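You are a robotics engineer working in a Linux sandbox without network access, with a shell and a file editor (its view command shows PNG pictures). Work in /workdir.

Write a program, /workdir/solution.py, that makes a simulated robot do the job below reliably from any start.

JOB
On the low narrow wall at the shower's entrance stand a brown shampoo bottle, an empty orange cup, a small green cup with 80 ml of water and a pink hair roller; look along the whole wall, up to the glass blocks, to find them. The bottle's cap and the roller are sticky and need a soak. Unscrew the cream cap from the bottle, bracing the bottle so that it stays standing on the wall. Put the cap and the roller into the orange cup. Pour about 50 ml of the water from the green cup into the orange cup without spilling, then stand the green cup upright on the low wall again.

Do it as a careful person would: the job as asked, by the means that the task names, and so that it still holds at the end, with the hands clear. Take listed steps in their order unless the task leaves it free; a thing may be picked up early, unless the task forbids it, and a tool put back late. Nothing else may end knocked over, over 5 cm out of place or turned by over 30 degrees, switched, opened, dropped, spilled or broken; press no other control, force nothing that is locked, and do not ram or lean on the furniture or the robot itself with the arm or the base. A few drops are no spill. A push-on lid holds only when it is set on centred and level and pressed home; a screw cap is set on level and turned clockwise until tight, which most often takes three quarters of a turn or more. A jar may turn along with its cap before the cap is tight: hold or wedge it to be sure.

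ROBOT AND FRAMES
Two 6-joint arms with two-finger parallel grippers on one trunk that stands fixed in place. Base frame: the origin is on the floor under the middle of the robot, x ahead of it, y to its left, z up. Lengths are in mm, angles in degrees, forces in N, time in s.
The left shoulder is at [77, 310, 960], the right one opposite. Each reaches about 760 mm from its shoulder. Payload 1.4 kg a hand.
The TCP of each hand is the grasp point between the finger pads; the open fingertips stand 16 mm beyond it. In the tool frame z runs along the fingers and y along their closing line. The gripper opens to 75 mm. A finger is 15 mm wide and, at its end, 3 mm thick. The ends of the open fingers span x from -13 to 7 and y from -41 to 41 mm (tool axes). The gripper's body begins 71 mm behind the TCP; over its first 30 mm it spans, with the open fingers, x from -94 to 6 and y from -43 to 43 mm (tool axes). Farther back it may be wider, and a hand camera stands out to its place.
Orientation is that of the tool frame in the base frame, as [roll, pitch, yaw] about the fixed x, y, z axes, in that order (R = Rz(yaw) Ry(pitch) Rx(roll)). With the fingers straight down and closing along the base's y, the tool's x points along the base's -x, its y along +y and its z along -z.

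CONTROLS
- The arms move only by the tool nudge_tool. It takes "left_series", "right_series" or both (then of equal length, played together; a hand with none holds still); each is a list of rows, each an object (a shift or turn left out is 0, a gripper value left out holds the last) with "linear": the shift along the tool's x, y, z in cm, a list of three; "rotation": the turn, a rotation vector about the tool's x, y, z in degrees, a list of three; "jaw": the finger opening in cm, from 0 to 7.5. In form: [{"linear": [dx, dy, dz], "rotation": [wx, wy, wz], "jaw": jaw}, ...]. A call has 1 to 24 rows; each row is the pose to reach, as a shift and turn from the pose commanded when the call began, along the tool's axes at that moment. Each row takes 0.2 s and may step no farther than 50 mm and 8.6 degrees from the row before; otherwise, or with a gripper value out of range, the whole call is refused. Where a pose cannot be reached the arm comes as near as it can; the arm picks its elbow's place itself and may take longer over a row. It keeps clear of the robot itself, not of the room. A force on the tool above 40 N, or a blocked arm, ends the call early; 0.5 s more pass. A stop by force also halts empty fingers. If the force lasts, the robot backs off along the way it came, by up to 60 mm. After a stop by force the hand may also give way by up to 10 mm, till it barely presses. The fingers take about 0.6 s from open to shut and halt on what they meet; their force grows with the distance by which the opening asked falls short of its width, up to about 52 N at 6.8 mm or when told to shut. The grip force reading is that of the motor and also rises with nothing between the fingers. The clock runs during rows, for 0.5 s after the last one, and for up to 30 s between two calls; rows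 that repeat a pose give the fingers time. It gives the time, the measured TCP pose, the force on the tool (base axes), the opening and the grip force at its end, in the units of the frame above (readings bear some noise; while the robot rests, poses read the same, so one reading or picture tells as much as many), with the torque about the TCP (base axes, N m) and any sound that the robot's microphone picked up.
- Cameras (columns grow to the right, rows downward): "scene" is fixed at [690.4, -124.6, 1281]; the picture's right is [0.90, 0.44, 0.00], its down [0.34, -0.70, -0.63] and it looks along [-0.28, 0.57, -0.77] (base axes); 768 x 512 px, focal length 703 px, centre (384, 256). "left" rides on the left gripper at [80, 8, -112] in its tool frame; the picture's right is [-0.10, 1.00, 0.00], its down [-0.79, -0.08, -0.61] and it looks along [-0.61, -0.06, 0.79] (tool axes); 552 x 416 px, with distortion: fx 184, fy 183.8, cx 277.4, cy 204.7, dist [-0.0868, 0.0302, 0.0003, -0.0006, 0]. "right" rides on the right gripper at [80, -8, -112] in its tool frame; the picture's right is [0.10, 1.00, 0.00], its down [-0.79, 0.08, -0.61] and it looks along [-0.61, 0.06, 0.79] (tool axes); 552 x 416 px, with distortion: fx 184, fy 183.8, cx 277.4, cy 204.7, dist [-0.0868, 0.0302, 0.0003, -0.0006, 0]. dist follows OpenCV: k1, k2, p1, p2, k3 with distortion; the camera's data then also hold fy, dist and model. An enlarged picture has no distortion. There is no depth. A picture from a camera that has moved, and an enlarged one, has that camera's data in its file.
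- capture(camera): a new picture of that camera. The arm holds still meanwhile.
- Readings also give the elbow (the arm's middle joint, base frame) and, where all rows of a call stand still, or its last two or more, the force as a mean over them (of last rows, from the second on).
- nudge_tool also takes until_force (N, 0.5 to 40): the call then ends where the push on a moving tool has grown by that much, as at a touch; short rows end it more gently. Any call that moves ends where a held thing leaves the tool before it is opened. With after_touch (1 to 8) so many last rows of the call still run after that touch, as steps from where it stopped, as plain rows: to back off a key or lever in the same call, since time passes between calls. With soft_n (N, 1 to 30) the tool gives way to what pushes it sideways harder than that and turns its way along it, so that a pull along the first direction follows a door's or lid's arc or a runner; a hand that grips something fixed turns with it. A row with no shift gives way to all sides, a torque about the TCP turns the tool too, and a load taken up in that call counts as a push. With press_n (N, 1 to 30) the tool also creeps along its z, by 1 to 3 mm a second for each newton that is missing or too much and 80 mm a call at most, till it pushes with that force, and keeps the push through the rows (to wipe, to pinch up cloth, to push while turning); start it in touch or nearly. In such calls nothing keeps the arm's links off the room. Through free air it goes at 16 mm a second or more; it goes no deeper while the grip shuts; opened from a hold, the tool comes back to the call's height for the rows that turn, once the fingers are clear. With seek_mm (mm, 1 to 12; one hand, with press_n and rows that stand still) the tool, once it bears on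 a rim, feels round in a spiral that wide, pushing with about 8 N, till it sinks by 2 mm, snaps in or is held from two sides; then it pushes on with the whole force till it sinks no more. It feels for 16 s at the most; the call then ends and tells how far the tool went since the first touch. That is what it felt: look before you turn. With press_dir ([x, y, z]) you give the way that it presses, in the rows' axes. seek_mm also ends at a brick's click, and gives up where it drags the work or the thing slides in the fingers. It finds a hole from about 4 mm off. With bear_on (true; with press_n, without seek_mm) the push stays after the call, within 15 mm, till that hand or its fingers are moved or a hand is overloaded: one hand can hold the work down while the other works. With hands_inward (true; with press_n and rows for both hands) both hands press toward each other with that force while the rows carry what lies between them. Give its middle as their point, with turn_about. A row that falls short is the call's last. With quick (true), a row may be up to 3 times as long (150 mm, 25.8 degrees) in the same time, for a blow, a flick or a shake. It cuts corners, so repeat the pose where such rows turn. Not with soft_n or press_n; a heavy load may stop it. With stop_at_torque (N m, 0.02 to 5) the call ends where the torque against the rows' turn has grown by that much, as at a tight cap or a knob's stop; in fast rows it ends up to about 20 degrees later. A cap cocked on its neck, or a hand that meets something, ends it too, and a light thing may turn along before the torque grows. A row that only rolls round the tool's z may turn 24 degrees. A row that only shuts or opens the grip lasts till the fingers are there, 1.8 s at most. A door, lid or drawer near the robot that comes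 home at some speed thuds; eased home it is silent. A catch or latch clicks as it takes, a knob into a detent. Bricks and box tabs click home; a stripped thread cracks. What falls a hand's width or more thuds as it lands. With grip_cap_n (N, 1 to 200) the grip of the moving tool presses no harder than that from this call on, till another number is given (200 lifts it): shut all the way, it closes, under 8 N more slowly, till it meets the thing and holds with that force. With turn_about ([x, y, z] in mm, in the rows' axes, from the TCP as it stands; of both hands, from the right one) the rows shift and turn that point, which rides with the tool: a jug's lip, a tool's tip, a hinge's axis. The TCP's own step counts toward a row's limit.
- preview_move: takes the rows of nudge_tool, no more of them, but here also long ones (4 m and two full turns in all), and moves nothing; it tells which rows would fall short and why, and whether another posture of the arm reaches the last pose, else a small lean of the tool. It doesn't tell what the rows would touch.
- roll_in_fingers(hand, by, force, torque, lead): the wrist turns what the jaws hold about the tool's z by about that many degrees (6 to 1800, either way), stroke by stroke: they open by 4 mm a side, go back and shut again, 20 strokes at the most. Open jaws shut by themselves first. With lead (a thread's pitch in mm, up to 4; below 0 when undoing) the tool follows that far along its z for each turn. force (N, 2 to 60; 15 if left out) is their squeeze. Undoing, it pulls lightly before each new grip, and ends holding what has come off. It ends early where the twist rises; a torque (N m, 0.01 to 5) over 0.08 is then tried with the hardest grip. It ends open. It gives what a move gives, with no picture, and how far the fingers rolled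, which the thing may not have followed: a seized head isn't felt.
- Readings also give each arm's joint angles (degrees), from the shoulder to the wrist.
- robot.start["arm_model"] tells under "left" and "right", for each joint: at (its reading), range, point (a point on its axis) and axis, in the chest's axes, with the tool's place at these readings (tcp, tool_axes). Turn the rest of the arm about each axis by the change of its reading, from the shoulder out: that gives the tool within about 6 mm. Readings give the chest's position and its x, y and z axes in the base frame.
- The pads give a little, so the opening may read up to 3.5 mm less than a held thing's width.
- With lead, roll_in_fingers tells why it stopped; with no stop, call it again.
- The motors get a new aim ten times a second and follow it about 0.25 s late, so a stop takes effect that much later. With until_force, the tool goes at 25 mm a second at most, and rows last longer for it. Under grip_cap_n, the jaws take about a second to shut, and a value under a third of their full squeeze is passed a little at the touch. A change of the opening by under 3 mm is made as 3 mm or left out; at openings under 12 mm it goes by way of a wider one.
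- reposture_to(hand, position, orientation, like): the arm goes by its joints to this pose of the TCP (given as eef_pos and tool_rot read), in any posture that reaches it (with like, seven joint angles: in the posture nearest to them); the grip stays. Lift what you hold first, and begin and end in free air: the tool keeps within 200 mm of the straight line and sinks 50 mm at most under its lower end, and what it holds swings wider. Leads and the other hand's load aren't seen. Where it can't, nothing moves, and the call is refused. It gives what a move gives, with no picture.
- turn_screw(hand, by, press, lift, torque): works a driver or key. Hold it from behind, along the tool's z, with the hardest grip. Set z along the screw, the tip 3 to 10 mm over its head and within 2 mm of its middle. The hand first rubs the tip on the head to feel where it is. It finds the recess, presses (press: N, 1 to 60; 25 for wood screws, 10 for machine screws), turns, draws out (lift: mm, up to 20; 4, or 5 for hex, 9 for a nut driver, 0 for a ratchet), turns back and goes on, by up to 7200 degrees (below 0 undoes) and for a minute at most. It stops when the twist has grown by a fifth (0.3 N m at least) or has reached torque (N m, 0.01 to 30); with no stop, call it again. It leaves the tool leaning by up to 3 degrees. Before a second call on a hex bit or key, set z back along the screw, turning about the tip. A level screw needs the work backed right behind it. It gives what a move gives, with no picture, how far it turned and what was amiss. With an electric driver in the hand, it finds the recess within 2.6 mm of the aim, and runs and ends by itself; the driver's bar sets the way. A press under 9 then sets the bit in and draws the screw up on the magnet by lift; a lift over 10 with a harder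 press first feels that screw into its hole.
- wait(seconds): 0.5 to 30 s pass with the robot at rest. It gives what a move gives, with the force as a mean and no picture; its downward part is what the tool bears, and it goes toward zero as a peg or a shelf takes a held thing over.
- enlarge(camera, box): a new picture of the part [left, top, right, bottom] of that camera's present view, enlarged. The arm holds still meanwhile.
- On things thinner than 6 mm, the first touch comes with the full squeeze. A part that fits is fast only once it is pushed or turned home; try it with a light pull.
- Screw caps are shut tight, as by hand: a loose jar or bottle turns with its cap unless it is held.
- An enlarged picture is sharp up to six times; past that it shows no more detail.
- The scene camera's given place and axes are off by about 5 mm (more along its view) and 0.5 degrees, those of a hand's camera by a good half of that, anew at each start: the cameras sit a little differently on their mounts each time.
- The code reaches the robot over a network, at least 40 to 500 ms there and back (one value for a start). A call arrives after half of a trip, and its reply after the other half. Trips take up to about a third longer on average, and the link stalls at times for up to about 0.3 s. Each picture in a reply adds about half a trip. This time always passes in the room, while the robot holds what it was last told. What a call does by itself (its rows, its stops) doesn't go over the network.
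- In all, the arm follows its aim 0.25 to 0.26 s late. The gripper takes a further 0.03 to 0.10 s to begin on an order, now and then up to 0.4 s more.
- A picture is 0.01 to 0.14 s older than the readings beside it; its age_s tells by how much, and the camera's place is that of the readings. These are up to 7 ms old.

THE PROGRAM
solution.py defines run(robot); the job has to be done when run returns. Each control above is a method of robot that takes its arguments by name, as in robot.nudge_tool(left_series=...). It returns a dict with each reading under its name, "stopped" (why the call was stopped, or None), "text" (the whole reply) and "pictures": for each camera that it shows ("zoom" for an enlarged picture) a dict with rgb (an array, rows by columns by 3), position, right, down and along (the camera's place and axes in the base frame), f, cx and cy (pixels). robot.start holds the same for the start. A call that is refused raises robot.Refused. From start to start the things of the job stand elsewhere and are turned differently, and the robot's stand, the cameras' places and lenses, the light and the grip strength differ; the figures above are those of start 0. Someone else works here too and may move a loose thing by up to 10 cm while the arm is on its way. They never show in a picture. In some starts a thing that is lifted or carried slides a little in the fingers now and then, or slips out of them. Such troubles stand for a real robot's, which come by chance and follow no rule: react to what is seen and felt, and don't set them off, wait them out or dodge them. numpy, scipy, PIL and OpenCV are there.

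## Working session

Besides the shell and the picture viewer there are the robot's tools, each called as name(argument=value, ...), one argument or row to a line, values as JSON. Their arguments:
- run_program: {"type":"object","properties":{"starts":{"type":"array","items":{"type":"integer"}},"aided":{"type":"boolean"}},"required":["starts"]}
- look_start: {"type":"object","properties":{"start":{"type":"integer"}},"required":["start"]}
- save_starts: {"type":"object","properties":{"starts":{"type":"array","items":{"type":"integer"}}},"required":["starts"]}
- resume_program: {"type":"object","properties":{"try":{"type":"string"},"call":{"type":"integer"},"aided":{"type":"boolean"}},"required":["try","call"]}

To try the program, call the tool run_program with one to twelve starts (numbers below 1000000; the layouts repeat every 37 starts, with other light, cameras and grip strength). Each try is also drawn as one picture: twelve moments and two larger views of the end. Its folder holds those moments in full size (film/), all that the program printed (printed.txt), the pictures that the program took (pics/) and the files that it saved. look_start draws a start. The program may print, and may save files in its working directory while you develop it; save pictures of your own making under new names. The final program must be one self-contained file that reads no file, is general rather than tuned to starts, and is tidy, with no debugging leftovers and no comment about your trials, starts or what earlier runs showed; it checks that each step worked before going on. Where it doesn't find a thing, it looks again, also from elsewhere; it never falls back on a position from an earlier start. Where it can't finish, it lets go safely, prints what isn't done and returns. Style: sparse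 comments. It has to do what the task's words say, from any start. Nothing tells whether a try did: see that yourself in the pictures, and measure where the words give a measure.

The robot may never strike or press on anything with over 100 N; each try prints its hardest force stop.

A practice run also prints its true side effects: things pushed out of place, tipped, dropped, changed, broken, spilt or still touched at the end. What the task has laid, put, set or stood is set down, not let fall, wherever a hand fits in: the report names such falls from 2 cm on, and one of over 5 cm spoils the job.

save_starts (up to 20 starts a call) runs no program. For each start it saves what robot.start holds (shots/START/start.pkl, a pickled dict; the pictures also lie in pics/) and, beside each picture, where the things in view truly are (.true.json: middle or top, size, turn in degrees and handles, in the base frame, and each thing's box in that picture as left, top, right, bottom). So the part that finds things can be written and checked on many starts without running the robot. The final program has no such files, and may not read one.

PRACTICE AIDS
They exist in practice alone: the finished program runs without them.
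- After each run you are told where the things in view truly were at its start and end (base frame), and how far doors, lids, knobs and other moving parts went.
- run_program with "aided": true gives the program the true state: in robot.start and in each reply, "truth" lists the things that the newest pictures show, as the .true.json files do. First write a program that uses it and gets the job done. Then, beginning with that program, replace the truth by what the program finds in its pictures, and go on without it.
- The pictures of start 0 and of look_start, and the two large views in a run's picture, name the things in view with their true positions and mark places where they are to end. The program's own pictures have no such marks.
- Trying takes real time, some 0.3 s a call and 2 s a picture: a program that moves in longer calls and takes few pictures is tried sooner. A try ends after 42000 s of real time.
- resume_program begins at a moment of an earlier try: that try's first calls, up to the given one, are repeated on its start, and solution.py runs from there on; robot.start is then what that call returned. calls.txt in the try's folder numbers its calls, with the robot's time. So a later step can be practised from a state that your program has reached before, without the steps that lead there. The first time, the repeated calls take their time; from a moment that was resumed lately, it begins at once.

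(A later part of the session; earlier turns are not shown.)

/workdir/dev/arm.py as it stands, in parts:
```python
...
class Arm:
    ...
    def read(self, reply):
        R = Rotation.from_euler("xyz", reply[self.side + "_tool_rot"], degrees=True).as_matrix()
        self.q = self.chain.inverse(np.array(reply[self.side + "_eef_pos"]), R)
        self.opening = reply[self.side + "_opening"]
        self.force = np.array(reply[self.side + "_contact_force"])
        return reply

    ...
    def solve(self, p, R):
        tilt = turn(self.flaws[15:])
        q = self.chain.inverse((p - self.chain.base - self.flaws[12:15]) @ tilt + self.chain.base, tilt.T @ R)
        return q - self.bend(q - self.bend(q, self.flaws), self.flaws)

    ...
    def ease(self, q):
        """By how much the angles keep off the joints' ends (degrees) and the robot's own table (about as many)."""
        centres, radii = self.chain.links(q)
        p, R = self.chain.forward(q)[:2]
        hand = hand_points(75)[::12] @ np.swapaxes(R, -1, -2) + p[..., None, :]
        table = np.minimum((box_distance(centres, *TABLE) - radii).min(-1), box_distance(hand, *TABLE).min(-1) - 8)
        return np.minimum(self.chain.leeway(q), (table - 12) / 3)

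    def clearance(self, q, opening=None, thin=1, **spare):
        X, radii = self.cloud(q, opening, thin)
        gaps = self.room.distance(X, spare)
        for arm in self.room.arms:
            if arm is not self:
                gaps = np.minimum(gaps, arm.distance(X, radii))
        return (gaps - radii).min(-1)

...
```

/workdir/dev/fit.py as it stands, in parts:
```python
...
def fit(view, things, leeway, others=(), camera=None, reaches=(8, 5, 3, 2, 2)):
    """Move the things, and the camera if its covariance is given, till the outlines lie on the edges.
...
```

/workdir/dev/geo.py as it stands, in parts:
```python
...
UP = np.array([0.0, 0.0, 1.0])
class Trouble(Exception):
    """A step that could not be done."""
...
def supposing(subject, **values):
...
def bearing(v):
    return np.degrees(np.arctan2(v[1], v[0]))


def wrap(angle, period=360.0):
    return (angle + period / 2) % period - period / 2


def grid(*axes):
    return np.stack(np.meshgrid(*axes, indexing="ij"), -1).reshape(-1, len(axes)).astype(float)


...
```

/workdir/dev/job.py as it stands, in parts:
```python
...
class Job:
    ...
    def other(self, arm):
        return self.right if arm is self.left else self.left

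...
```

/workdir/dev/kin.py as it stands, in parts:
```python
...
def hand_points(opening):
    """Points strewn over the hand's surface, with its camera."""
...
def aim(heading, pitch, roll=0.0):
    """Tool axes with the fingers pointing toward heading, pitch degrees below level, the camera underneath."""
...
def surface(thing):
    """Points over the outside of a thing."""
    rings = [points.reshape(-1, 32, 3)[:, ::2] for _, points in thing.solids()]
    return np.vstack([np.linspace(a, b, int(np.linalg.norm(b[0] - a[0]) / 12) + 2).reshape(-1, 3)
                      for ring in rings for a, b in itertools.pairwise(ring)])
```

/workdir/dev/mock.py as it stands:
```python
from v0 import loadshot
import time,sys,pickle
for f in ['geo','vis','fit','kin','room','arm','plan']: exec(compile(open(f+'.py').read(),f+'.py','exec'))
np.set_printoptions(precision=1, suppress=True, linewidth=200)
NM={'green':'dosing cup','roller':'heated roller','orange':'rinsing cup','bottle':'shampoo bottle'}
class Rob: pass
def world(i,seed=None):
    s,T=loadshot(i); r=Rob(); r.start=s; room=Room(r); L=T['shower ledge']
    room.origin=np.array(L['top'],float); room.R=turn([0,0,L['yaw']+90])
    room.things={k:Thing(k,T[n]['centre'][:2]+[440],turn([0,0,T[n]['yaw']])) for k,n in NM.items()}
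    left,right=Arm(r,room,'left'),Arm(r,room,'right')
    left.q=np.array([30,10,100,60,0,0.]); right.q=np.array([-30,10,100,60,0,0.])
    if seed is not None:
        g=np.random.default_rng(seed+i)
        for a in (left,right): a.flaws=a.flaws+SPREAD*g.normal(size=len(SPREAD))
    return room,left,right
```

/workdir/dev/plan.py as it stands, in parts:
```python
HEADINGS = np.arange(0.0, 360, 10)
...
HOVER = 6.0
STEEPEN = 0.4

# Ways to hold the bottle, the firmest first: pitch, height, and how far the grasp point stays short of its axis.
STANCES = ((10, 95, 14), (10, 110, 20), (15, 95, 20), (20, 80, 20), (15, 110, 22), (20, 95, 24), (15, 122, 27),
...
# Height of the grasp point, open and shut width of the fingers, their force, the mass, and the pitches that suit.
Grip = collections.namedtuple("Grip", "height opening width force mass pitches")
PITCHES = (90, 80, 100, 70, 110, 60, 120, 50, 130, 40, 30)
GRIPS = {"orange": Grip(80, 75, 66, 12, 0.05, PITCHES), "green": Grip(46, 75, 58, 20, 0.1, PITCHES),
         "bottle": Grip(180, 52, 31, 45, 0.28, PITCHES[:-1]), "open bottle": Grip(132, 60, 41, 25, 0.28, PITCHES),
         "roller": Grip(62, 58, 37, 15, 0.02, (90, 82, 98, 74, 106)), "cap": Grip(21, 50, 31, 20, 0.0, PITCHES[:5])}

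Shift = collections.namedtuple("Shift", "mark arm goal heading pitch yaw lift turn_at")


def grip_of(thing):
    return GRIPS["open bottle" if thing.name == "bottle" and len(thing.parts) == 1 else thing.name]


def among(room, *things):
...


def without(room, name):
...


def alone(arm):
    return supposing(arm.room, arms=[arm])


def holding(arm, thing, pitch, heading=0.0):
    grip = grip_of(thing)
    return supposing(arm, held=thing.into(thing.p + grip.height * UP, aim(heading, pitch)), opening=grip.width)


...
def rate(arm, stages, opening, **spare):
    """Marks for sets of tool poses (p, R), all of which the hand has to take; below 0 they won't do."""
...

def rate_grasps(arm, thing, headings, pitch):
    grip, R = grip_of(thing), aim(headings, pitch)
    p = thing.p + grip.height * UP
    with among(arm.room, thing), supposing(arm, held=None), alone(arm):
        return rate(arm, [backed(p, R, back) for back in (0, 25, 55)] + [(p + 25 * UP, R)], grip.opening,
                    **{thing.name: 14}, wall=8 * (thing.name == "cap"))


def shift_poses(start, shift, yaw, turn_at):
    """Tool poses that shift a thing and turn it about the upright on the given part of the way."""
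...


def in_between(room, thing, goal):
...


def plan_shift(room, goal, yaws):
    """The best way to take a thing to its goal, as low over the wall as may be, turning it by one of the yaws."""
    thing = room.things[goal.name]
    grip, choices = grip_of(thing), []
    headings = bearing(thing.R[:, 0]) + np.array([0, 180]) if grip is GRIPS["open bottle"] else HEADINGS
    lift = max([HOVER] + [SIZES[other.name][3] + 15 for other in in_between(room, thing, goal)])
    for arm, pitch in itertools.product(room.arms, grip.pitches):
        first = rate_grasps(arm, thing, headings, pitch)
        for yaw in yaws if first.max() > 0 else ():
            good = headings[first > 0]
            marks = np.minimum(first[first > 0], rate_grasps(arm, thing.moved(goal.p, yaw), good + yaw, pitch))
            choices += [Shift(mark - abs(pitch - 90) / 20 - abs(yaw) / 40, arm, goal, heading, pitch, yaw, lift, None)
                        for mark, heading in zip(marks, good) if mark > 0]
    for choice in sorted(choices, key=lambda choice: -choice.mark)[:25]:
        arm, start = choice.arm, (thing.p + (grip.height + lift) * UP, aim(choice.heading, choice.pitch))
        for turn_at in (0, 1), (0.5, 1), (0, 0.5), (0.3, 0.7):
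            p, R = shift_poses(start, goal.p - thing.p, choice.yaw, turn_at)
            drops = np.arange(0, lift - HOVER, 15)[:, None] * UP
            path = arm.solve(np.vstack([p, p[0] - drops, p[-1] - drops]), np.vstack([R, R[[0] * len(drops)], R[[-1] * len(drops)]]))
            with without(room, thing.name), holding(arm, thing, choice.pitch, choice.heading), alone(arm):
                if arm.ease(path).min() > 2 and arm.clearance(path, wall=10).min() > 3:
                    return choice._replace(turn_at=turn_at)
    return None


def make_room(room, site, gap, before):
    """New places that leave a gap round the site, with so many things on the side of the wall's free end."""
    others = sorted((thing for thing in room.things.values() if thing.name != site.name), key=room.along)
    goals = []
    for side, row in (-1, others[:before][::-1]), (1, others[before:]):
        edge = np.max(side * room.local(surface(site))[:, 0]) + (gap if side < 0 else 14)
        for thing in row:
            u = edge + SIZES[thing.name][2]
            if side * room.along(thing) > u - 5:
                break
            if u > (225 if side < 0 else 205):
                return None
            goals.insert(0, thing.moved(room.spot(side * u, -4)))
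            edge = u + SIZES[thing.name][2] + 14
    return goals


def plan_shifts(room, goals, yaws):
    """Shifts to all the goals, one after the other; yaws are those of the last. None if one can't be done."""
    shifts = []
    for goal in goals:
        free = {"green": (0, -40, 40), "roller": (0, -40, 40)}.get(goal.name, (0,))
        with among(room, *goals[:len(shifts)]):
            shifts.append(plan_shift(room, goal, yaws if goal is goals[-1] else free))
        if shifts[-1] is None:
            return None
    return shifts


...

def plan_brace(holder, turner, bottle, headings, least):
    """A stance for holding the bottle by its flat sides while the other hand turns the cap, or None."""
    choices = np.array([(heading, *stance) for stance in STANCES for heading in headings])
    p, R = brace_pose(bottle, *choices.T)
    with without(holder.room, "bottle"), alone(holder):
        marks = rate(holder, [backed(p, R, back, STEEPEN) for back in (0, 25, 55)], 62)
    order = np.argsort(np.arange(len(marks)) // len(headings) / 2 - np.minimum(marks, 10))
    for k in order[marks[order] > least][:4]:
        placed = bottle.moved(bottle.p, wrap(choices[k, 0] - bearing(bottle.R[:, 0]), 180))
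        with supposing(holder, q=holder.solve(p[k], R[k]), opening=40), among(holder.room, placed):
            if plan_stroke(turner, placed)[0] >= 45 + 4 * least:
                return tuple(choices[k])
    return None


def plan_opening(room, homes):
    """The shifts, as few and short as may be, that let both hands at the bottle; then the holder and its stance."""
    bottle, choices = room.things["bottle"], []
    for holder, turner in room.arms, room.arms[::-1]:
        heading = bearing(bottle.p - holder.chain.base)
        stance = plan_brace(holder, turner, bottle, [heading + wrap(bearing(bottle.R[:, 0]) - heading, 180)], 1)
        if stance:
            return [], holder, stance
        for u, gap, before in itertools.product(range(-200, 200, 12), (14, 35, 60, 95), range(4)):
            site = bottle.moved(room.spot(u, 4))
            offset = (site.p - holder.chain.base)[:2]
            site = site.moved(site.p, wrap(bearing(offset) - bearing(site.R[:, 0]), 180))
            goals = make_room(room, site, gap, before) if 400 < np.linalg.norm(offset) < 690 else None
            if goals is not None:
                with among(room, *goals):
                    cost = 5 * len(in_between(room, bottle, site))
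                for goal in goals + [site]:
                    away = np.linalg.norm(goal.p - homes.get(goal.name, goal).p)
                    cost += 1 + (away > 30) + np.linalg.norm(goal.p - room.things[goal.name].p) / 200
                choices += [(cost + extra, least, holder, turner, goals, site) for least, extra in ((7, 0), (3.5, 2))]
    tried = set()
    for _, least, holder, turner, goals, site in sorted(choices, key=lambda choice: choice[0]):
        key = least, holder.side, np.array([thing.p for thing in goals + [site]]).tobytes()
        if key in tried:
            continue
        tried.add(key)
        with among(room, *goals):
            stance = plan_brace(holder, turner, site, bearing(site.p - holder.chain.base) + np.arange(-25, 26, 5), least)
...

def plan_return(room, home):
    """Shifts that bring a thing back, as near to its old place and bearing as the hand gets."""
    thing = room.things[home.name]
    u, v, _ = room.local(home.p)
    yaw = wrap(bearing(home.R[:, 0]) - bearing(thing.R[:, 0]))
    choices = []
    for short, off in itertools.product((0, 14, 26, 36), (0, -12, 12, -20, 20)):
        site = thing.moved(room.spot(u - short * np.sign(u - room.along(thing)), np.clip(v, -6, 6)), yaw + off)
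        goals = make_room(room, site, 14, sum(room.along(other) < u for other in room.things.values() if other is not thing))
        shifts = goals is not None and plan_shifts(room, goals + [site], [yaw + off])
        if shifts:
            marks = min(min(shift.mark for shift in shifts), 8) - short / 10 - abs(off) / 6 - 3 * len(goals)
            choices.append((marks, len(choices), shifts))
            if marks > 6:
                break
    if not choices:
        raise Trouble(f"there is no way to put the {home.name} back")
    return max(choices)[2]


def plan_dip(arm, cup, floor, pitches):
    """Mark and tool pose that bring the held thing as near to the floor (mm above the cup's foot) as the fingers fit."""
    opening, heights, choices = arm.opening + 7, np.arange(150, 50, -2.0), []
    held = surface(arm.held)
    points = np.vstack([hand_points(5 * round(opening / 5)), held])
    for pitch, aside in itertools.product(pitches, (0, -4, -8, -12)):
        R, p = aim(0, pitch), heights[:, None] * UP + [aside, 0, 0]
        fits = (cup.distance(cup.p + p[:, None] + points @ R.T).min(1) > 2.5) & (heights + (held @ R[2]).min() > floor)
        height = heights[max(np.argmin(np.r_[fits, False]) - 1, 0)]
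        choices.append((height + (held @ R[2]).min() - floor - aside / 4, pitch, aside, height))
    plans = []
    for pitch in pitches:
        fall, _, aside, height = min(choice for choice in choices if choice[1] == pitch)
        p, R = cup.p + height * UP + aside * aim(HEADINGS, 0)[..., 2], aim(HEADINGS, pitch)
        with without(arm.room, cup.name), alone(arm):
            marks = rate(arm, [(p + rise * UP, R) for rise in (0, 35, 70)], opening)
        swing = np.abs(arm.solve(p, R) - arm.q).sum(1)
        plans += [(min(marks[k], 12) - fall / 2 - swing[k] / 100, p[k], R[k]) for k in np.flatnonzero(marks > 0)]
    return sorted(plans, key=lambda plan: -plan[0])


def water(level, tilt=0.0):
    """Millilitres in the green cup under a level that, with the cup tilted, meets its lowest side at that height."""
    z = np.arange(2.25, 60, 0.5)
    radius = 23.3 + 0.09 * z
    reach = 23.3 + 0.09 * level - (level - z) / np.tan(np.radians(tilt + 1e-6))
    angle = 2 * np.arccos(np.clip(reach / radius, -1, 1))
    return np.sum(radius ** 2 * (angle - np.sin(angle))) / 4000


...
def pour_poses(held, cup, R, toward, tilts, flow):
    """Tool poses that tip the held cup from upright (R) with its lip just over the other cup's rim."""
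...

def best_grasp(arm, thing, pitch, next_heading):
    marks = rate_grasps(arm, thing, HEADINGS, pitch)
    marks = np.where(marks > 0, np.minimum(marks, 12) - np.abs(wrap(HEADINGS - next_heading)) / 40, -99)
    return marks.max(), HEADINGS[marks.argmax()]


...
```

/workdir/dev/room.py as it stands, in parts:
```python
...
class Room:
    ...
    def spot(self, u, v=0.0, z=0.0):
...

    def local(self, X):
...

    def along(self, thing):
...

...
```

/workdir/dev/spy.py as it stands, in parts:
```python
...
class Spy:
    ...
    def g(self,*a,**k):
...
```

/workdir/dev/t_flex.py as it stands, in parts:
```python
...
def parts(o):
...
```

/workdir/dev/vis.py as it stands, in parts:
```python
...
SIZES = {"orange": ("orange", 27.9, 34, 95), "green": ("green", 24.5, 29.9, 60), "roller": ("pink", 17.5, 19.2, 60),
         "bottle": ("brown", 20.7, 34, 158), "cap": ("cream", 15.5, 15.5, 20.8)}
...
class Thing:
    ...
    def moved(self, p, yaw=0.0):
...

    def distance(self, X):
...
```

```bash
cd /workdir/dev; python3 - <<'EOF'
s=open('plan.py').read()
s=s.replace('''Grip = collections.namedtuple("Grip", "height opening width force mass pitches")''','''Grip = collections.namedtuple("Grip", "height opening width force mass pitches")''')
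s=s.replace('''"bottle": Grip(180, 52, 31, 45, 0.28, PITCHES[:-1]), "open bottle": Grip(132, 60, 41, 25, 0.28, PITCHES),
''','''"bottle": Grip(180, 52, 31, 45, 0.28, PITCHES[:-1]),
''')
s=s.replace('''
Shift = collections.namedtuple("Shift", "mark arm goal heading pitch yaw lift turn_at")


def grip_of(thing):
    return GRIPS["open bottle" if thing.name == "bottle" and len(thing.parts) == 1 else thing.name]
''','''BY_FLAT_SIDES, BY_NARROW_SIDES = Grip(132, 60, 41, 25, 0.28, PITCHES), Grip(136, 75, 68, 25, 0.28, PITCHES)

Grasp = collections.namedtuple("Grasp", "arm grip heading pitch")
Shift = collections.namedtuple("Shift", "mark grasp goal yaw lift turn_at")


def grips(thing):
    """Ways to take a thing: the grip, its headings, and what counts against it."""
    if thing.name != "bottle" or len(thing.parts) > 1:
        return [(GRIPS[thing.name], HEADINGS, 0)]
    lengthwise = bearing(thing.R[:, 0]) + np.array([0, 180])
    return [(BY_FLAT_SIDES, lengthwise, 0), (BY_NARROW_SIDES, lengthwise + 90, 12)]
''')
s=s.replace('''def holding(arm, thing, pitch, heading=0.0):
    grip = grip_of(thing)
''','''def holding(thing, arm, grip, heading, pitch):
''')
s=s.replace('''def rate_grasps(arm, thing, headings, pitch):
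    grip, R = grip_of(thing), aim(headings, pitch)
    p = thing.p + grip.height * UP
''','''def rate_grasps(thing, arm, grip, headings, pitch):
    p, R = thing.p + grip.height * UP, aim(headings, pitch)
''')
a=s.index("def plan_shift(room"); b=s.index("def make_room")
s=s[:a]+'''def plan_shift(room, goal, yaws):
    """The best way to take a thing to its goal, as low over the wall as may be, turning it by one of the yaws."""
    thing, choices = room.things[goal.name], []
    lift = max([HOVER] + [SIZES[other.name][3] + 15 for other in in_between(room, thing, goal)])
    for arm, (grip, headings, drawback) in itertools.product(room.arms, grips(thing)):
        headings, pitches = grid(headings, grip.pitches).T
        first = rate_grasps(thing, arm, grip, headings, pitches)
        headings, pitches, first = headings[first > 0], pitches[first > 0], first[first > 0]
        for yaw in yaws if len(first) else ():
            marks = np.minimum(first, rate_grasps(thing.moved(goal.p, yaw), arm, grip, headings + yaw, pitches))
            choices += [Shift(mark - abs(pitch - 90) / 20 - abs(yaw) / 40 - drawback, Grasp(arm, grip, heading, pitch),
                              goal, yaw, lift, None) for mark, heading, pitch in zip(marks, headings, pitches) if mark > 0]
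    drops = np.arange(0, lift - HOVER, 15)[:, None] * UP
    for choice in sorted(choices, key=lambda choice: -choice.mark)[:25]:
        arm, grip, heading, pitch = choice.grasp
        start = thing.p + (grip.height + lift) * UP, aim(heading, pitch)
        for turn_at in (0, 1), (0.5, 1), (0, 0.5), (0.3, 0.7):
            p, R = shift_poses(start, goal.p - thing.p, choice.yaw, turn_at)
            path = arm.solve(np.vstack([p, p[0] - drops, p[-1] - drops]), np.vstack([R, R[[0, -1]].repeat(len(drops), 0)]))
            with without(room, thing.name), holding(thing, *choice.grasp), alone(arm):
                if arm.ease(path).min() > 2 and arm.clearance(path, wall=10).min() > 3:
                    return choice._replace(turn_at=turn_at)
    return None


'''+s[b:]
s=s.replace("(gap if side < 0 else 14)","(gap if side < 0 else GAP)").replace("[2] + 14","[2] + GAP").replace("(14, 35, 60, 95)","(GAP, 35, 60, 95)").replace("STEEPEN = 0.4\n","STEEPEN = 0.4\nGAP = 11.0\n")
s=s.replace("if side * room.along(thing) > u - 5:","if side * room.along(thing) > u - 3:")
s=s.replace('''def plan_opening(room, homes):''','''def astray(thing, home):
    return np.linalg.norm(thing.p - home.p) > 41 or abs(wrap(bearing(thing.R[:, 0]) - bearing(home.R[:, 0]))) > 23


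def plan_opening(room, homes, enough):''')
s=s.replace("- heading, 180)], 1)","- heading, 180)], enough)")
s=s.replace('''                    away = np.linalg.norm(goal.p - homes.get(goal.name, goal).p)
                    cost += 1 + (away > 30) + np.linalg.norm(goal.p - room.things[goal.name].p) / 200
''','''                    cost += 1 + np.linalg.norm(goal.p - room.things[goal.name].p) / 200
                    cost += astray(goal, homes.get(goal.name, goal)) * (1 if goal is site else 2)
''')
a=s.index("def plan_return("); b=s.index("def plan_dip")
s=s[:a]+'''def plan_return(room, home):
    """Shifts that bring a thing back, as near to its old place and bearing as the hand gets with ease."""
    thing, (u, v, _) = room.things[home.name], room.local(home.p)
    yaw = wrap(bearing(home.R[:, 0]) - bearing(thing.R[:, 0]))
    others = np.array([room.along(other) for other in room.things.values() if other is not thing])
    best, best_mark = None, -99
    for short, off in itertools.product((0, 15, 26, 35), (0, -10, 10, -19, 19) if home.name == "bottle" else [0]):
        site = thing.moved(room.spot(u - short * np.sign(u - room.along(thing)), np.clip(v, -6, 6)), yaw + off)
        goals = make_room(room, site, GAP, np.sum(others < room.along(thing)))
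        goals = make_room(room, site, GAP, np.sum(others < u)) if goals is None else goals
        bound = 10 - short / 10 - abs(off) / 6 - 4 * len(goals or ())
        shifts = goals is not None and bound > best_mark and plan_shifts(room, goals + [site], [yaw + off])
        mark = bound + min(0, min(shift.mark for shift in shifts) - 10) if shifts else -99
        if mark > best_mark:
            best, best_mark = shifts, mark
    if not best:
        raise Trouble(f"there is no way to put the {home.name} back")
    return best


'''+s[b:]
a=s.index("def best_grasp(")
s=s[:a]+'''def nearest_grasp(marks, heading):
    marks = np.where(marks > 0, np.minimum(marks, 12) - np.abs(wrap(HEADINGS - heading)) / 40, -99)
    return marks.max(), HEADINGS[marks.argmax()]


def plan_pour(room, flow, tilt):
    """The grasp on the green cup, the heading for pouring, and 0 to tip the cup ahead or 180 to tip it back."""
    green, grip, cup, choices = room.things["green"], GRIPS["green"], room.things["orange"], []
    tilts = np.linspace(0, tilt + 3, 7)
    for arm, pitch in itertools.product(room.arms, grip.pitches):
        first = rate_grasps(green, arm, grip, HEADINGS, pitch)
        for way in (0, 180) if first.max() > 0 else ():
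            with without(room, "green"), holding(green, arm, grip, 0, pitch), alone(arm):
                poses = [pour_poses(arm.held, cup, aim(heading, pitch), aim(heading + way, 0)[:, 2], tilts, flow)
                         for heading in HEADINGS]
                marks = rate(arm, zip(*(np.swapaxes(part, 0, 1) for part in zip(*poses))), None, orange=10)
            for k in np.flatnonzero(marks > 0):
                mark, heading = nearest_grasp(first, HEADINGS[k])
                choices.append((mark + min(marks[k], 12), Grasp(arm, grip, heading, pitch), HEADINGS[k], way))
    if not choices:
        raise Trouble("there is no room to pour")
    return max(choices, key=lambda choice: choice[0])[1:]


def plan_drop(room, name, floor):
    """A grasp on a thing with which it can be lowered into the orange cup."""
    thing, grip, choices = room.things[name], GRIPS[name], []
    for arm, pitch in itertools.product(room.arms, grip.pitches):
        first = rate_grasps(thing, arm, grip, HEADINGS, pitch)
        if first.max() > 0:
            with without(room, name), holding(thing, arm, grip, 0, pitch):
                dips = plan_dip(arm, room.things["orange"], floor, [pitch])
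            for dip, _, R in dips:
                mark, heading = nearest_grasp(first, bearing(R[:, 1]) - 90)
                choices.append((mark + dip, Grasp(arm, grip, heading, pitch)))
    if not choices:
        raise Trouble(f"no hand reaches both the {name} and the orange cup")
    return max(choices, key=lambda choice: choice[0])[1]
'''
open('plan.py','w').write(s)
EOF
cat > t_all.py <<'EOF'
from mock import *
G=lambda g:f'{g.arm.side[0]} w{g.grip.width} h{g.heading:.0f} p{g.pitch:.0f}'
def show(room,s):
    t=room.things[s.goal.name]
    print(f' {t.name} {room.along(t):.0f}>{room.along(s.goal):.0f} {G(s.grasp)} y{s.yaw:.0f}'+(f' LIFT{s.lift:.0f}' if s.lift>6 else '')+f' m{s.mark:.0f}',end=';')
    room.things[t.name]=t.moved(s.goal.p,s.yaw)
for i in (map(int,sys.argv[1:]) if sys.argv[1:] else range(37)):
    room,L,Rr=world(i,0); homes={k:room.things[k] for k in('bottle','orange')}; t0=time.time()
    print(i,end='')
    try:
        shifts,holder,stance=plan_opening(room,homes,4)
        for s in shifts: show(room,s)
        print(' BRACE',holder.side[0],np.round(stance).astype(int),len(plan_opening(room,homes,0.5)[0]),end='')
        b=room.things['bottle']; b.parts=b.parts[:1]; turner=L if holder is Rr else Rr
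        with supposing(turner,held=Thing('cap',[0,0,17.4],aim(0,90).T),opening=30):
            d=plan_dip(turner,room.things['orange'],2,(90,80,70,60,50,100))
        print(' dip',d and round(np.degrees(np.arcsin(-d[0][2][2,2]))),end='')
        for k in homes:
            if astray(room.things[k],homes[k]):
                for s in plan_return(room,homes[k]): show(room,s)
                t=room.things[k]; print(f' off {np.linalg.norm(t.p-homes[k].p):.0f} {wrap(bearing(t.R[:,0])-bearing(homes[k].R[:,0])):.0f}',end='')
        print(' | roller',G(plan_drop(room,'roller',23)),end=''); del room.things['roller']
        g,*r=plan_pour(room,35,68); print(' pour',G(g),*r,f'{time.time()-t0:.0f}s',flush=True)
    except Trouble as e: print(' TROUBLE',e,f'{time.time()-t0:.1f}s',flush=True)
EOF
(timeout 570 python3 t_all.py $(seq 0 2 36) > /tmp/a0.txt 2>&1 & timeout 570 python3 t_all.py $(seq 1 2 36) > /tmp/a1.txt 2>&1; wait); cat /tmp/a0.txt /tmp/a1.txt | sort -n
```

```text
0 green -15>25 l w58 h0 p70 y0 m18; orange -127>-50 l w66 h260 p90 y0 m16; bottle 210>-128 l w31 h40 p40 y-86 LIFT110 m6; BRACE r [ 50  20 120  28] 0 dip 80 bottle -128>175 l w68 h-40 p40 y86 LIFT110 m-1; off 36 0 orange -50>-127 l w66 h260 p90 y0 m16; off 0 0 | roller l w37 h30 p74 pour l w58 h10 p40 10.0 0 14s
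1 roller -194>-220 r w37 h310 p90 y0 m20; orange -104>-156 l w66 h50 p90 y0 m16; green -12>-81 l w58 h310 p80 y-40 m6; bottle 86>76 l w31 h10 p90 y15 m20; BRACE r [ 78  22 126  30] 0 dip 60 green -81>-30 l w58 h50 p90 y-40 m11; orange -156>-104 l w66 h50 p90 y0 m16; off 0 0 | roller l w37 h320 p74 pour l w58 h30 p100 30.0 180 6s
2 roller -181>-184 l w37 h220 p90 y0 m20; orange -83>-120 l w66 h230 p90 y0 m17; green 28>-45 l w58 h80 p90 y0 m20; bottle 195>28 l w31 h310 p130 y-60 m16; BRACE r [ 68  22 126  30] 0 dip 60 bottle 28>195 l w41 h248 p130 y60 m12; off 0 0 | roller l w37 h280 p74 pour l w58 h60 p80 60.0 0 3s
3 green 11>-45 l w58 h80 p90 y0 m20; bottle 191>28 l w31 h270 p130 y-2 m18; BRACE r [ 68  22 126  30] 0 dip 60 bottle 28>176 l w41 h68 p50 y2 m12; off 15 0 | roller l w37 h310 p74 pour l w58 h40 p90 40.0 180 3s
4 bottle 121>124 l w31 h0 p90 y86 m18; BRACE r [ 68  22 126  30] 0 dip 60 bottle 124>121 l w41 h68 p80 y-86 m17; off 4 0 | roller l w37 h320 p74 TROUBLE there is no room to pour 3.6s
5 orange -30>-36 l w66 h230 p90 y0 m16; green 85>39 l w58 h10 p110 y40 m8; bottle 176>112 l w31 h0 p90 y-2 m19; BRACE r [ 67  22 126  30] 0 dip 60 bottle 112>176 l w41 h-113 p120 y2 m18; off 2 0 | roller l w37 h330 p74 pour l w58 h50 p100 50.0 180 3s
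6 orange -11>-60 l w66 h30 p90 y0 m17; green 76>15 l w58 h350 p100 y40 m1; bottle 171>88 l w31 h340 p90 y-44 m19; BRACE r [ 68  22 126  30] 0 dip 60 bottle 88>171 l w41 h-112 p120 y44 m17; off 4 0 green 15>64 l w58 h50 p90 y-40 m11; orange -60>-11 l w66 h50 p90 y0 m17; off 8 0 | roller l w37 h340 p74 pour l w58 h80 p70 60.0 0 3s
7 orange -13>-48 l w66 h230 p90 y0 m17; green 71>27 l w58 h10 p90 y40 m8; bottle 161>100 l w31 h340 p90 y46 m19; BRACE r [ 67  22 126  30] 0 dip 60 bottle 100>146 l w41 h67 p90 y-46 m19; off 15 0 | roller l w37 h320 p74 pour l w58 h40 p100 40.0 180 4s
8 roller -118>-160 l w37 h220 p90 y0 m20; orange -23>-96 l w66 h60 p90 y0 m17; green 65>-21 l w58 h310 p80 y-40 m6; bottle 157>52 l w31 h320 p90 y-76 m18; BRACE r [ 67  22 126  30] 0 dip 60 bottle 52>157 l w41 h247 p90 y76 m18; off 0 0 green -21>52 l w58 h50 p90 y-40 m14; orange -96>-23 l w66 h60 p90 y0 m17; off 0 0 | roller l w37 h330 p74 pour l w58 h80 p70 60.0 0 4s
9 roller -126>-173 l w37 h230 p90 y0 m19; orange -34>-109 l w66 h60 p90 y0 m17; green 52>-34 l w58 h80 p90 y0 m19; bottle 207>88 l w31 h270 p130 y2 m18; BRACE r [ 73  22 126  30] 0 dip 60 bottle 88>207 l w41 h-107 p130 y-2 m10; off 5 0 green -34>41 l w58 h70 p90 y0 m20; orange -109>-34 l w66 h60 p90 y0 m17; off 0 0 | roller l w37 h330 p74 pour l w58 h60 p80 60.0 0 4s
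10 orange -61>-84 l w66 h230 p90 y0 m17; green 56>-9 l w58 h10 p90 y40 m9; bottle 162>64 l w31 h330 p90 y-25 m19; BRACE r [ 67  22 126  30] 0 dip 60 bottle 64>162 l w41 h247 p110 y25 m18; off 0 0 | roller l w37 h330 p74 pour l w58 h60 p80 60.0 0 3s
11 orange -29>-60 l w66 h280 p90 y0 m17; green 58>15 l w58 h80 p80 y0 m19; bottle 195>88 l w31 h300 p130 y-42 m17; BRACE r [ 68  22 126  30] 0 dip 60 bottle 88>195 l w41 h248 p130 y42 m12; off 1 0 | roller l w37 h310 p74 pour l w58 h60 p80 60.0 0 3s
12 roller -125>-136 l w37 h250 p90 y0 m20; orange -47>-72 l w66 h70 p90 y0 m17; green 78>3 l w58 h350 p100 y40 m1; bottle 154>76 l w31 h0 p90 y65 m18; BRACE r [ 68  22 126  30] 0 dip 60 bottle 76>154 l w41 h68 p90 y-65 m18; off 0 -0 | roller l w37 h280 p74 pour l w58 h60 p80 60.0 0 3s
13 bottle 109>100 l w31 h90 p90 y7 m20; BRACE r [ 78  22 126  30] 0 dip 60 | roller l w37 h310 p74 pour l w58 h320 p90 260.0 180 2s
14 green -34>17 l w58 h70 p90 y0 m20; bottle 168>-56 l w31 h340 p90 y-19 LIFT75 m19; BRACE r [ 74  20 110  27] 0 dip 80 bottle -56>168 l w41 h-106 p120 y19 LIFT75 m18; off 13 0 | roller l w37 h290 p74 pour l w58 h30 p90 30.0 180 3s
15 roller -148>-185 l w37 h220 p90 y0 m20; orange -52>-121 l w66 h60 p90 y0 m17; green 40>-46 l w58 h310 p80 y-40 m6; bottle 121>76 l w31 h80 p90 y-38 m19; BRACE r [ 73  22 126  30] 0 dip 60 bottle 76>121 l w41 h253 p90 y38 m19; off 0 0 green -46>7 l w58 h50 p90 y-40 m15; orange -121>-67 l w66 h60 p90 y0 m17; off 15 0 | roller l w37 h330 p74 pour l w58 h80 p70 50.0 0 19s
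16 green 88>50 r w58 h10 p40 y-40 m13; bottle 188>112 r w31 h60 p40 y-88 m15; BRACE l [-10  15  95  20] 0 dip 60 bottle 112>188 r w41 h350 p30 y88 m14; off 0 0 | roller r w37 h50 p74 pour r w58 h320 p90 320.0 180 8s
17 orange -61>-25 l w66 h260 p90 y0 m16; bottle 177>-104 l w31 h30 p50 y32 LIFT110 m17; BRACE r [ 65  22 126  30] 0 dip 80 bottle -104>177 l w41 h65 p40 y-32 LIFT110 m16; off 13 0 | roller l w37 h350 p74 TROUBLE there is no room to pour 17.7s
18 bottle 158>148 r w31 h40 p60 y-38 m18; BRACE r [15 20 80 20] 0 dip 60 bottle 148>158 r w41 h15 p60 y38 m18; off 4 -0 | roller r w37 h40 p90 pour r w58 h320 p90 320.0 180 2s
19 orange -88>-96 l w66 h230 p90 y0 m17; green 41>-21 l w58 h30 p90 y40 m19; bottle 166>76 l w31 h330 p90 y57 m18; BRACE r [ 68  22 126  30] 0 dip 60 bottle 76>166 l w41 h68 p90 y-57 m14; off 5 0 | roller l w37 h330 p74 pour l w58 h60 p80 60.0 0 3s
20 green 95>74 r w58 h140 p90 y-40 m16; bottle 205>136 r w31 h50 p40 y64 m13; BRACE l [-63  15  95  20] 0 dip 60 bottle 136>179 r w41 h117 p50 y-64 m16; off 31 0 | roller r w37 h30 p90 pour r w58 h130 p110 120.0 180 7s
21 roller -118>-137 r w37 h310 p90 y0 m20; orange -46>-73 l w66 h60 p90 y0 m17; green 50>2 l w58 h10 p100 y40 m11; bottle 152>124 l w31 h10 p90 y15 m20; BRACE r [ 73  22 126  30] 0 dip 60 | roller l w37 h280 p74 pour l w58 h40 p100 40.0 180 3s
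22 green 86>113 l w58 h330 p90 y0 m15; bottle 180>40 l w31 h260 p120 y20 LIFT75 m18; BRACE r [ 81  22 126  30] 0 dip 60 green 113>107 l w58 h40 p90 y0 m12; bottle 40>180 l w41 h-99 p120 y-20 LIFT75 m5; off 1 0 | roller l w37 h330 p74 pour l w58 h330 p110 10.0 180 4s
23 bottle 76>64 l w31 h70 p90 y-19 m20; BRACE r [ 67  22 126  30] 0 dip 60 | roller l w37 h310 p74 pour l w58 h300 p70 50.0 0 2s
24 green 71>101 l w58 h0 p90 y-40 m19; bottle 185>28 l w31 h320 p120 y-32 LIFT75 m18; BRACE r [ 76  20 120  28] 0 dip 80 bottle 28>185 l w41 h256 p120 y32 LIFT75 m16; off 0 0 | roller l w37 h300 p74 pour l w58 h320 p100 290.0 180 2s
25 roller -181>-184 l w37 h230 p90 y0 m20; orange -91>-120 l w66 h50 p90 y0 m17; green 23>-45 l w58 h40 p90 y40 m19; bottle 165>28 l w31 h330 p90 y-24 m19; BRACE r [ 68  22 126  30] 0 dip 60 bottle 28>165 l w41 h68 p60 y24 m18; off 1 0 | roller l w37 h280 p74 pour l w58 h60 p80 60.0 0 3s
26 bottle 151>148 l w31 h340 p70 y-17 m19; BRACE r [10 20 80 20] 0 dip 60 | roller r w37 h80 p74 pour r w58 h310 p110 310.0 180 1s
27 bottle 131>88 l w31 h0 p90 y-73 m18; BRACE r [ 68  22 126  30] 0 dip 60 bottle 88>131 l w41 h248 p90 y73 m18; off 5 -0 | roller l w37 h330 p74 pour l w58 h70 p70 60.0 0 2s
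28 bottle 146>112 l w31 h310 p90 y-20 m20; BRACE r [ 79  22 126  30] 0 dip 60 | roller l w37 h300 p74 pour l w58 h20 p90 20.0 180 2s
29 bottle 126>124 l w31 h30 p90 y-15 m20; BRACE r [ 60  20 110  27] 0 dip 60 | roller r w37 h90 p74 pour l w58 h40 p100 40.0 180 2s
30 orange -91>-120 l w66 h50 p90 y0 m17; green 51>-45 l w58 h10 p90 y40 m15; bottle 152>28 l w31 h20 p90 y40 m19; BRACE r [ 68  22 126  30] 0 dip 60 bottle 28>152 l w41 h68 p60 y-40 m12; off 0 0 | roller l w37 h270 p74 pour l w58 h60 p80 60.0 0 2s
31 orange -38>-72 l w66 h230 p90 y0 m17; green 66>3 l w58 h80 p70 y0 m9; bottle 176>76 l w31 h350 p90 y-14 m19; BRACE r [ 68  22 126  30] 0 dip 60 bottle 76>176 l w41 h248 p120 y14 m18; off 10 0 | roller l w37 h330 p74 pour l w58 h60 p80 60.0 0 3s
32 roller -200>-208 r w37 h310 p90 y0 m20; orange -109>-144 l w66 h60 p90 y0 m17; green -21>-69 l w58 h30 p90 y40 m19; bottle 116>88 l w31 h330 p90 y72 m18; BRACE r [ 83  22 126  30] 0 dip 60 bottle 88>116 l w41 h83 p90 y-72 m18; off 6 0 | roller l w37 h280 p74 pour l w58 h50 p110 50.0 180 3s
33 TROUBLE there is no place where both hands get at the bottle 350.6s
34 bottle 209>124 l w31 h250 p130 y49 m8; BRACE r [ 70  20 110  27] 0 dip 60 bottle 124>174 l w41 h70 p80 y-68 m14; off 35 -19 | roller l w37 h290 p74 pour l w58 h20 p90 20.0 180 5s
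35 green 80>51 l w58 h350 p90 y40 m19; bottle 189>124 l w31 h300 p130 y72 m15; BRACE r [ 60  20 120  28] 0 dip 60 bottle 124>174 l w41 h60 p80 y-72 m11; off 15 0 | roller l w37 h310 p74 pour l w58 h30 p90 30.0 180 7s
36 green 98>113 l w58 h330 p90 y0 m15; bottle 181>40 l w31 h340 p100 y35 LIFT75 m18; BRACE r [ 78  22 126  30] 0 dip 80 bottle 40>181 l w68 h-12 p120 y-35 LIFT75 m2; off 3 0 | roller l w37 h300 p74 pour l w58 h330 p90 290.0 180 3s
```

```bash
cd /workdir/dev; python3 - <<'EOF'
s=open('plan.py').read()
s=s.replace('''    if thing.name != "bottle" or len(thing.parts) > 1:
        return [(GRIPS[thing.name], HEADINGS, 0)]
    lengthwise = bearing(thing.R[:, 0]) + np.array([0, 180])
    return [(BY_FLAT_SIDES, lengthwise, 0), (BY_NARROW_SIDES, lengthwise + 90, 12)]
''','''    ways = [(GRIPS[thing.name], HEADINGS, 0)]
    if thing.name == "bottle":
        lengthwise = bearing(thing.R[:, 0]) + np.array([0, 180])
        ways = ways[:len(thing.parts) - 1] + [(BY_FLAT_SIDES, lengthwise, 2), (BY_NARROW_SIDES, lengthwise + 90, 8)]
    return ways
''')
s=s.replace("def plan_shift(room, goal, yaws):","def plan_shift(room, goal, yaws, least):").replace("zip(marks, headings, pitches) if mark > 0]","zip(marks, headings, pitches) if mark > least]")
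s=s.replace("headings, pitches, first = headings[first > 0], pitches[first > 0], first[first > 0]","headings, pitches, first = (values[first > least] for values in (headings, pitches, first))")
s=s.replace("def plan_shifts(room, goals, yaws):","def plan_shifts(room, goals, yaws, least):").replace("yaws if goal is goals[-1] else free))","(yaws if goal is goals[-1] else None) or free, least))")
a=s.index("def make_room("); b=s.index("def plan_shifts")
s=s[:a]+'''def make_room(room, site, gaps, before=None, between=GAP):
    """New places that leave gaps on both sides of the site, with so many things toward the wall's free end."""
    others = sorted((thing for thing in room.things.values() if thing.name != site.name), key=room.along)
    if before is None:
        before = sum(room.along(thing) < room.along(room.things[site.name]) for thing in others)
    goals = []
    for side, row, gap in zip((-1, 1), (others[:before][::-1], others[before:]), gaps):
        edge = np.max(side * room.local(surface(site))[:, 0]) + gap
        for thing in row:
            extent = side * (room.local(surface(thing))[:, 0] - room.along(thing))
            u = edge + extent.max()
            if side * room.along(thing) > u - 4:
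                break
            if u > (225 if side < 0 else 205):
                return None
            goals.insert(0, thing.moved(room.spot(side * u, -4)))
            edge = u + extent.max() + between
    return goals


def astray(thing, home):
    return np.linalg.norm(thing.p - home.p) > 41 or abs(wrap(bearing(thing.R[:, 0]) - bearing(home.R[:, 0]))) > 23


def effort(room, homes, goals):
    """What it takes to bring things to the goals, and home again. Lifting one over another counts most."""
    total = 0
    for k, goal in enumerate(goals):
        thing = room.things[goal.name]
        with among(room, *goals[:k]):
            total += 1 + np.linalg.norm(goal.p - thing.p) / 200 + 7 * bool(in_between(room, thing, goal))
        total += astray(goal, homes.get(goal.name, goal))
    return total


def cheapest_first(choices):
    """The (least mark, goals, ...) of choices (effort, goals, ...); small margins count as more effort."""
    distinct = {(np.array([goal.p for goal in choice[1]]).tobytes(), *choice[2:]): choice for choice in choices}
    ranked = [(choice[0] + extra, least, *choice[1:]) for choice in distinct.values() for least, extra in MARGINS]
    return [choice[1:] for choice in sorted(ranked, key=lambda choice: choice[0])]


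'''+s[b:]
a=s.index("def astray(",s.index("def plan_brace")); b=s.index("def plan_dip")
s=s[:a]+'''def plan_opening(room, homes, enough):
    """The shifts, as few and short as may be, that let both hands at the bottle; then the holder and its stance."""
    bottle, choices = room.things["bottle"], []
    for holder, turner in room.arms, room.arms[::-1]:
        heading = bearing(bottle.p - holder.chain.base)
        stance = plan_brace(holder, turner, bottle, [heading + wrap(bearing(bottle.R[:, 0]) - heading, 180)], enough)
        if stance:
            return [], holder, stance
        for u in range(-200, 200, 12):
            offset = (room.spot(u, 4) - holder.chain.base)[:2]
            site = bottle.moved(room.spot(u, 4), wrap(bearing(offset) - bearing(bottle.R[:, 0]), 180))
            for gap, before, between in itertools.product((GAP, 35, 60, 95), range(4), (GAP, 25)):
                goals = make_room(room, site, (gap, GAP), before, between) if 400 < np.linalg.norm(offset) < 690 else None
                if goals is not None:
                    choices.append((effort(room, homes, goals + [site]), goals + [site], holder, turner))
    for least, goals, holder, turner in cheapest_first(choices):
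        headings = bearing(goals[-1].p - holder.chain.base) + np.arange(-25, 26, 5)
        with among(room, *goals):
            stance = plan_brace(holder, turner, goals[-1], headings, max(least, 2))
        shifts = stance and plan_shifts(room, goals, [wrap(stance[0] - bearing(bottle.R[:, 0]), 180)], least)
        if shifts:
            return shifts, holder, stance
    raise Trouble("there is no place where both hands get at the bottle")


def plan_return(room, homes, name):
    """Shifts that bring a thing back, as near to its old place and bearing as the hand gets with ease."""
    thing, (u, v, _), choices = room.things[name], room.local(homes[name].p), []
    yaw = wrap(bearing(homes[name].R[:, 0]) - bearing(thing.R[:, 0]))
    before = sum(room.along(other) < u for other in room.things.values() if other is not thing)
    for short, off in itertools.product((0, -15, 15, -26, 26, 35), (0, -10, 10, -19, 19) if name == "bottle" else [0]):
        site = thing.moved(room.spot(u - short, np.clip(v, -6, 6)), yaw + off)
        for goals in make_room(room, site, (GAP, GAP)), make_room(room, site, (GAP, GAP), before):
            if goals is not None and not astray(site, homes[name]):
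                goals.append(site)
                choices.append((effort(room, homes, goals) + abs(short) / 30 + abs(off) / 15, goals, yaw + off))
    for least, goals, yaw in cheapest_first(choices):
        shifts = plan_shifts(room, goals, [yaw], least)
        if shifts:
            return shifts
    raise Trouble(f"there is no way to put the {name} back")


def plan_access(room, homes, name, plan):
    """Shifts that take a thing's neighbours far enough off for the plan to be made, and that plan."""
    options = (make_room(room, room.things[name], gaps) for gaps in itertools.product((0, 30, 50, 75), (0, 45, 65, 90)))
    for least, goals in cheapest_first([(effort(room, homes, goals), goals) for goals in options if goals is not None]):
        with among(room, *goals):
            found = plan(least)
        shifts = plan_shifts(room, goals, None, least) if found else None
        if shifts is not None:
            return shifts, found
    raise Trouble(f"no hand gets from the {name} to the orange cup")


'''+s[b:]
s=s.replace("GAP = 11.0\n","GAP = 11.0\n\n# Least marks to ask of a plan, and what settling for them counts in shifts.\nMARGINS = (7, 0), (3.5, 2), (0.5, 6)\n")
a=s.index("def plan_dip(");b=s.index("def water(")
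s=s[:a]+'''def plan_dip(arm, floor, pitches):
    """Marks and tool poses that bring the held thing as near to that floor in the orange cup as the fingers fit."""
    cup, opening, heights = arm.room.things["orange"], arm.opening + 6, np.arange(150, 50, -2.0)
    held, plans = surface(arm.held), []
    points = np.vstack([hand_points(5 * round(opening / 5)), held])
    for pitch in pitches:
        R, choices = aim(0, pitch), []
        lowest = heights + (held @ R[2]).min()
        for aside in 0, -4, -8, -12:
            gaps = cup.distance(cup.p + heights[:, None, None] * UP + [aside, 0, 0] + points @ R.T).min(1)
            k = max(np.argmin(np.r_[(gaps > 2.5) & (lowest > floor), False]) - 1, 0)
            choices.append((lowest[k] - aside / 4, aside, heights[k], max(112 - lowest[k], 40)))
        fall, aside, height, rise = min(choices)
        p, R = cup.p + height * UP + aside * aim(HEADINGS, 0)[..., 2], aim(HEADINGS, pitch)
        with without(arm.room, cup.name), alone(arm):
            marks = rate(arm, [(p + k * rise * UP, R) for k in (0, 0.5, 1)], opening)
        worth = np.minimum(marks, 12) - (fall - floor) / 3 - abs(pitch - 90) / 20
        plans += [(worth[k], p[k], R[k], rise) for k in np.flatnonzero(marks > 0)]
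    return plans


'''+s[b:]
a=s.index("def nearest_grasp(")
s=s[:a]+'''def nearest_grasp(marks, heading, least):
    marks = np.where(marks > least, np.minimum(marks, 12) - np.abs(wrap(HEADINGS - heading)) / 40, -99)
    return marks.max(), HEADINGS[marks.argmax()]


def plan_pour(room, flow, tilt, least):
    """The grasp on the green cup, the heading for pouring, and 0 to tip the cup ahead or 180 to tip it back."""
    green, grip, cup, choices = room.things["green"], GRIPS["green"], room.things["orange"], []
    tilts = np.linspace(0, tilt + 3, 7)
    for arm, pitch in itertools.product(room.arms, grip.pitches):
        first = rate_grasps(green, arm, grip, HEADINGS, pitch)
        for way in (0, 180) if first.max() > least else ():
            with without(room, "green"), holding(green, arm, grip, 0, pitch), alone(arm):
                poses = [pour_poses(arm.held, cup, aim(heading, pitch), aim(heading + way, 0)[:, 2], tilts, flow)
                         for heading in HEADINGS]
                marks = rate(arm, zip(*(np.swapaxes(part, 0, 1) for part in zip(*poses))), None, orange=10)
            for k in np.flatnonzero(marks > least):
                mark, heading = nearest_grasp(first, HEADINGS[k], least)
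                choices.append((mark + min(marks[k], 12), Grasp(arm, grip, heading, pitch), HEADINGS[k], way))
    return max(choices, key=lambda choice: choice[0])[1:] if choices else None


def plan_drop(room, name, floor, least):
    """A grasp on a thing with which it can be lowered into the orange cup, or None."""
    thing, grip, choices = room.things[name], GRIPS[name], []
    for arm, pitch in itertools.product(room.arms, grip.pitches):
        first = rate_grasps(thing, arm, grip, HEADINGS, pitch)
        if first.max() > least:
            with without(room, name), holding(thing, arm, grip, 0, pitch):
                dips = plan_dip(arm, floor, [pitch])
            for dip, _, R, _ in dips:
                mark, heading = nearest_grasp(first, bearing(R[:, 1]) - 90, least)
                choices.append((mark + dip, Grasp(arm, grip, heading, pitch)))
    return max(choices, key=lambda choice: choice[0])[1] if choices else None
'''
open('plan.py','w').write(s)
EOF
cat > t_all.py <<'EOF'
from mock import *
G=lambda g:f'{g.arm.side[0]}{g.grip.width}/{g.heading:.0f}/{g.pitch:.0f}'
def show(room,s):
    t=room.things[s.goal.name]
    print(f' {t.name[0]}{room.along(t):.0f}>{room.along(s.goal):.0f} {G(s.grasp)}'+(f' LIFT' if s.lift>6 else '')+f' m{s.mark:.0f}',end=';')
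    room.things[t.name]=t.moved(s.goal.p,s.yaw)
def back(k):
    if astray(room.things[k],homes[k]):
        for s in plan_return(room,homes,k): show(room,s)
for i in (map(int,sys.argv[1:]) if sys.argv[1:] else range(37)):
    room,L,Rr=world(i,0); homes={k:room.things[k] for k in('bottle','orange')}; t0=time.time()
    print(i,end='')
    try:
        shifts,holder,stance=plan_opening(room,homes,4)
        for s in shifts: show(room,s)
        print(' BRACE',holder.side[0],*np.round(stance[:3]).astype(int),'!'*len(plan_opening(room,homes,0.3)[0]),end='')
        b=room.things['bottle']; b.parts=b.parts[:1]; turner=L if holder is Rr else Rr
        with supposing(turner,held=Thing('cap',[0,0,17.4],aim(0,90).T),opening=30):
            if not plan_dip(turner,2,(90,80,70,60,50,100)): print(' NODIP',end='')
        back('bottle')
        shifts,g=plan_access(room,homes,'roller',lambda least:plan_drop(room,'roller',23,least))
        for s in shifts: show(room,s)
        print(' ROL',G(g),end=''); del room.things['roller']
        shifts,(g,*r)=plan_access(room,homes,'green',lambda least:plan_pour(room,35,68,least))
        for s in shifts: show(room,s)
        print(' POUR',G(g),*map(int,r),end=''); back('orange'); back('bottle')
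        print(f' {time.time()-t0:.0f}s',flush=True)
    except Trouble as e: print(' TROUBLE',e,f'{time.time()-t0:.1f}s',flush=True)
EOF
(timeout 570 python3 t_all.py $(seq 0 2 36) > /tmp/a0.txt 2>&1 & timeout 570 python3 t_all.py $(seq 1 2 36) > /tmp/a1.txt 2>&1; wait); cat /tmp/a0.txt /tmp/a1.txt | sort -n | grep -E "TROUBLE|LIFT|NODIP|!|m[0-4];|m-|Error|^(4|8|33|12) "; cat /tmp/a0.txt /tmp/a1.txt | awk '{n=gsub(";",";"); c[n]++; t+=$NF} END{for(k in c) print k,c[k]; print t}'
```

```text
0 g-15>25 l58/0/70 m18; o-127>-50 l66/260/90 m16; b210>-128 l31/40/40 LIFT m6; BRACE r 50 20 120  b-128>195 l68/-40/30 LIFT m-4; ROL l37/0/90 o-50>-89 l66/260/90 m16; POUR l58/300/40 300 0 18s
4 b121>124 l31/0/90 m18; BRACE r 68 22 126  b124>121 l41/68/80 m15; ROL l37/0/90 b121>144 l41/342/90 m18; o-40>-48 l66/230/90 m17; POUR l58/60/60 50 0 4s
8 r-118>-160 l37/220/90 m20; o-23>-96 l66/60/90 m17; g65>-21 l58/310/80 m6; b157>52 l31/320/90 m18; BRACE r 67 22 126  b52>157 l41/247/90 m16; ROL l37/240/90 POUR l58/60/80 60 0 g-21>52 l58/50/90 m14; o-96>-23 l66/60/90 m17; 4s
12 r-125>-163 l37/250/90 m19; o-47>-85 l66/60/90 m17; g78>3 l58/340/110 m9; b154>76 l31/0/90 m18; BRACE r 68 22 126  b76>154 l41/68/90 m16; ROL l37/230/90 POUR l58/40/90 40 180 4s
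14 g-34>17 l58/70/90 m20; b168>-56 l31/340/90 LIFT m19; BRACE r 74 20 110  b-56>168 l41/-106/120 LIFT m16; ROL l37/230/90 POUR l58/30/90 30 180 3s
15 o-52>-74 l66/230/90 m17; g40>15 l58/340/110 m2; b121>88 l31/80/90 m19; BRACE r 68 22 126  b88>121 l41/248/90 m17; ROL l37/230/90 o-74>-79 l66/230/90 m17; POUR l58/20/100 20 180 7s
17 o-61>-25 l66/260/90 m16; b177>-104 l31/30/50 LIFT m17; BRACE r 65 22 126  b-104>177 l41/65/40 LIFT m14; ROL l37/50/90 o-25>-46 l66/260/90 m16; POUR l58/10/60 260 0 25s
20 g95>74 r58/140/90 m16; b205>136 r31/50/40 m13; BRACE l -63 15 95  b136>205 r41/117/40 m1; ROL r37/0/90 POUR r58/100/90 100 180 7s
22 g86>113 l58/330/90 m15; b180>40 l31/260/120 LIFT m18; BRACE r 81 22 126  g113>107 l58/40/90 m12; b40>180 l68/-9/110 LIFT m7; ROL l37/0/90 POUR l58/330/110 10 180 4s
34 b209>124 l31/250/130 m8; BRACE r 70 20 110  b124>194 l68/340/120 m-1; ROL r37/300/90 POUR l58/20/90 20 180 5s
1 4
2 4
3 4
4 10
5 5
6 4
7 4
169
```

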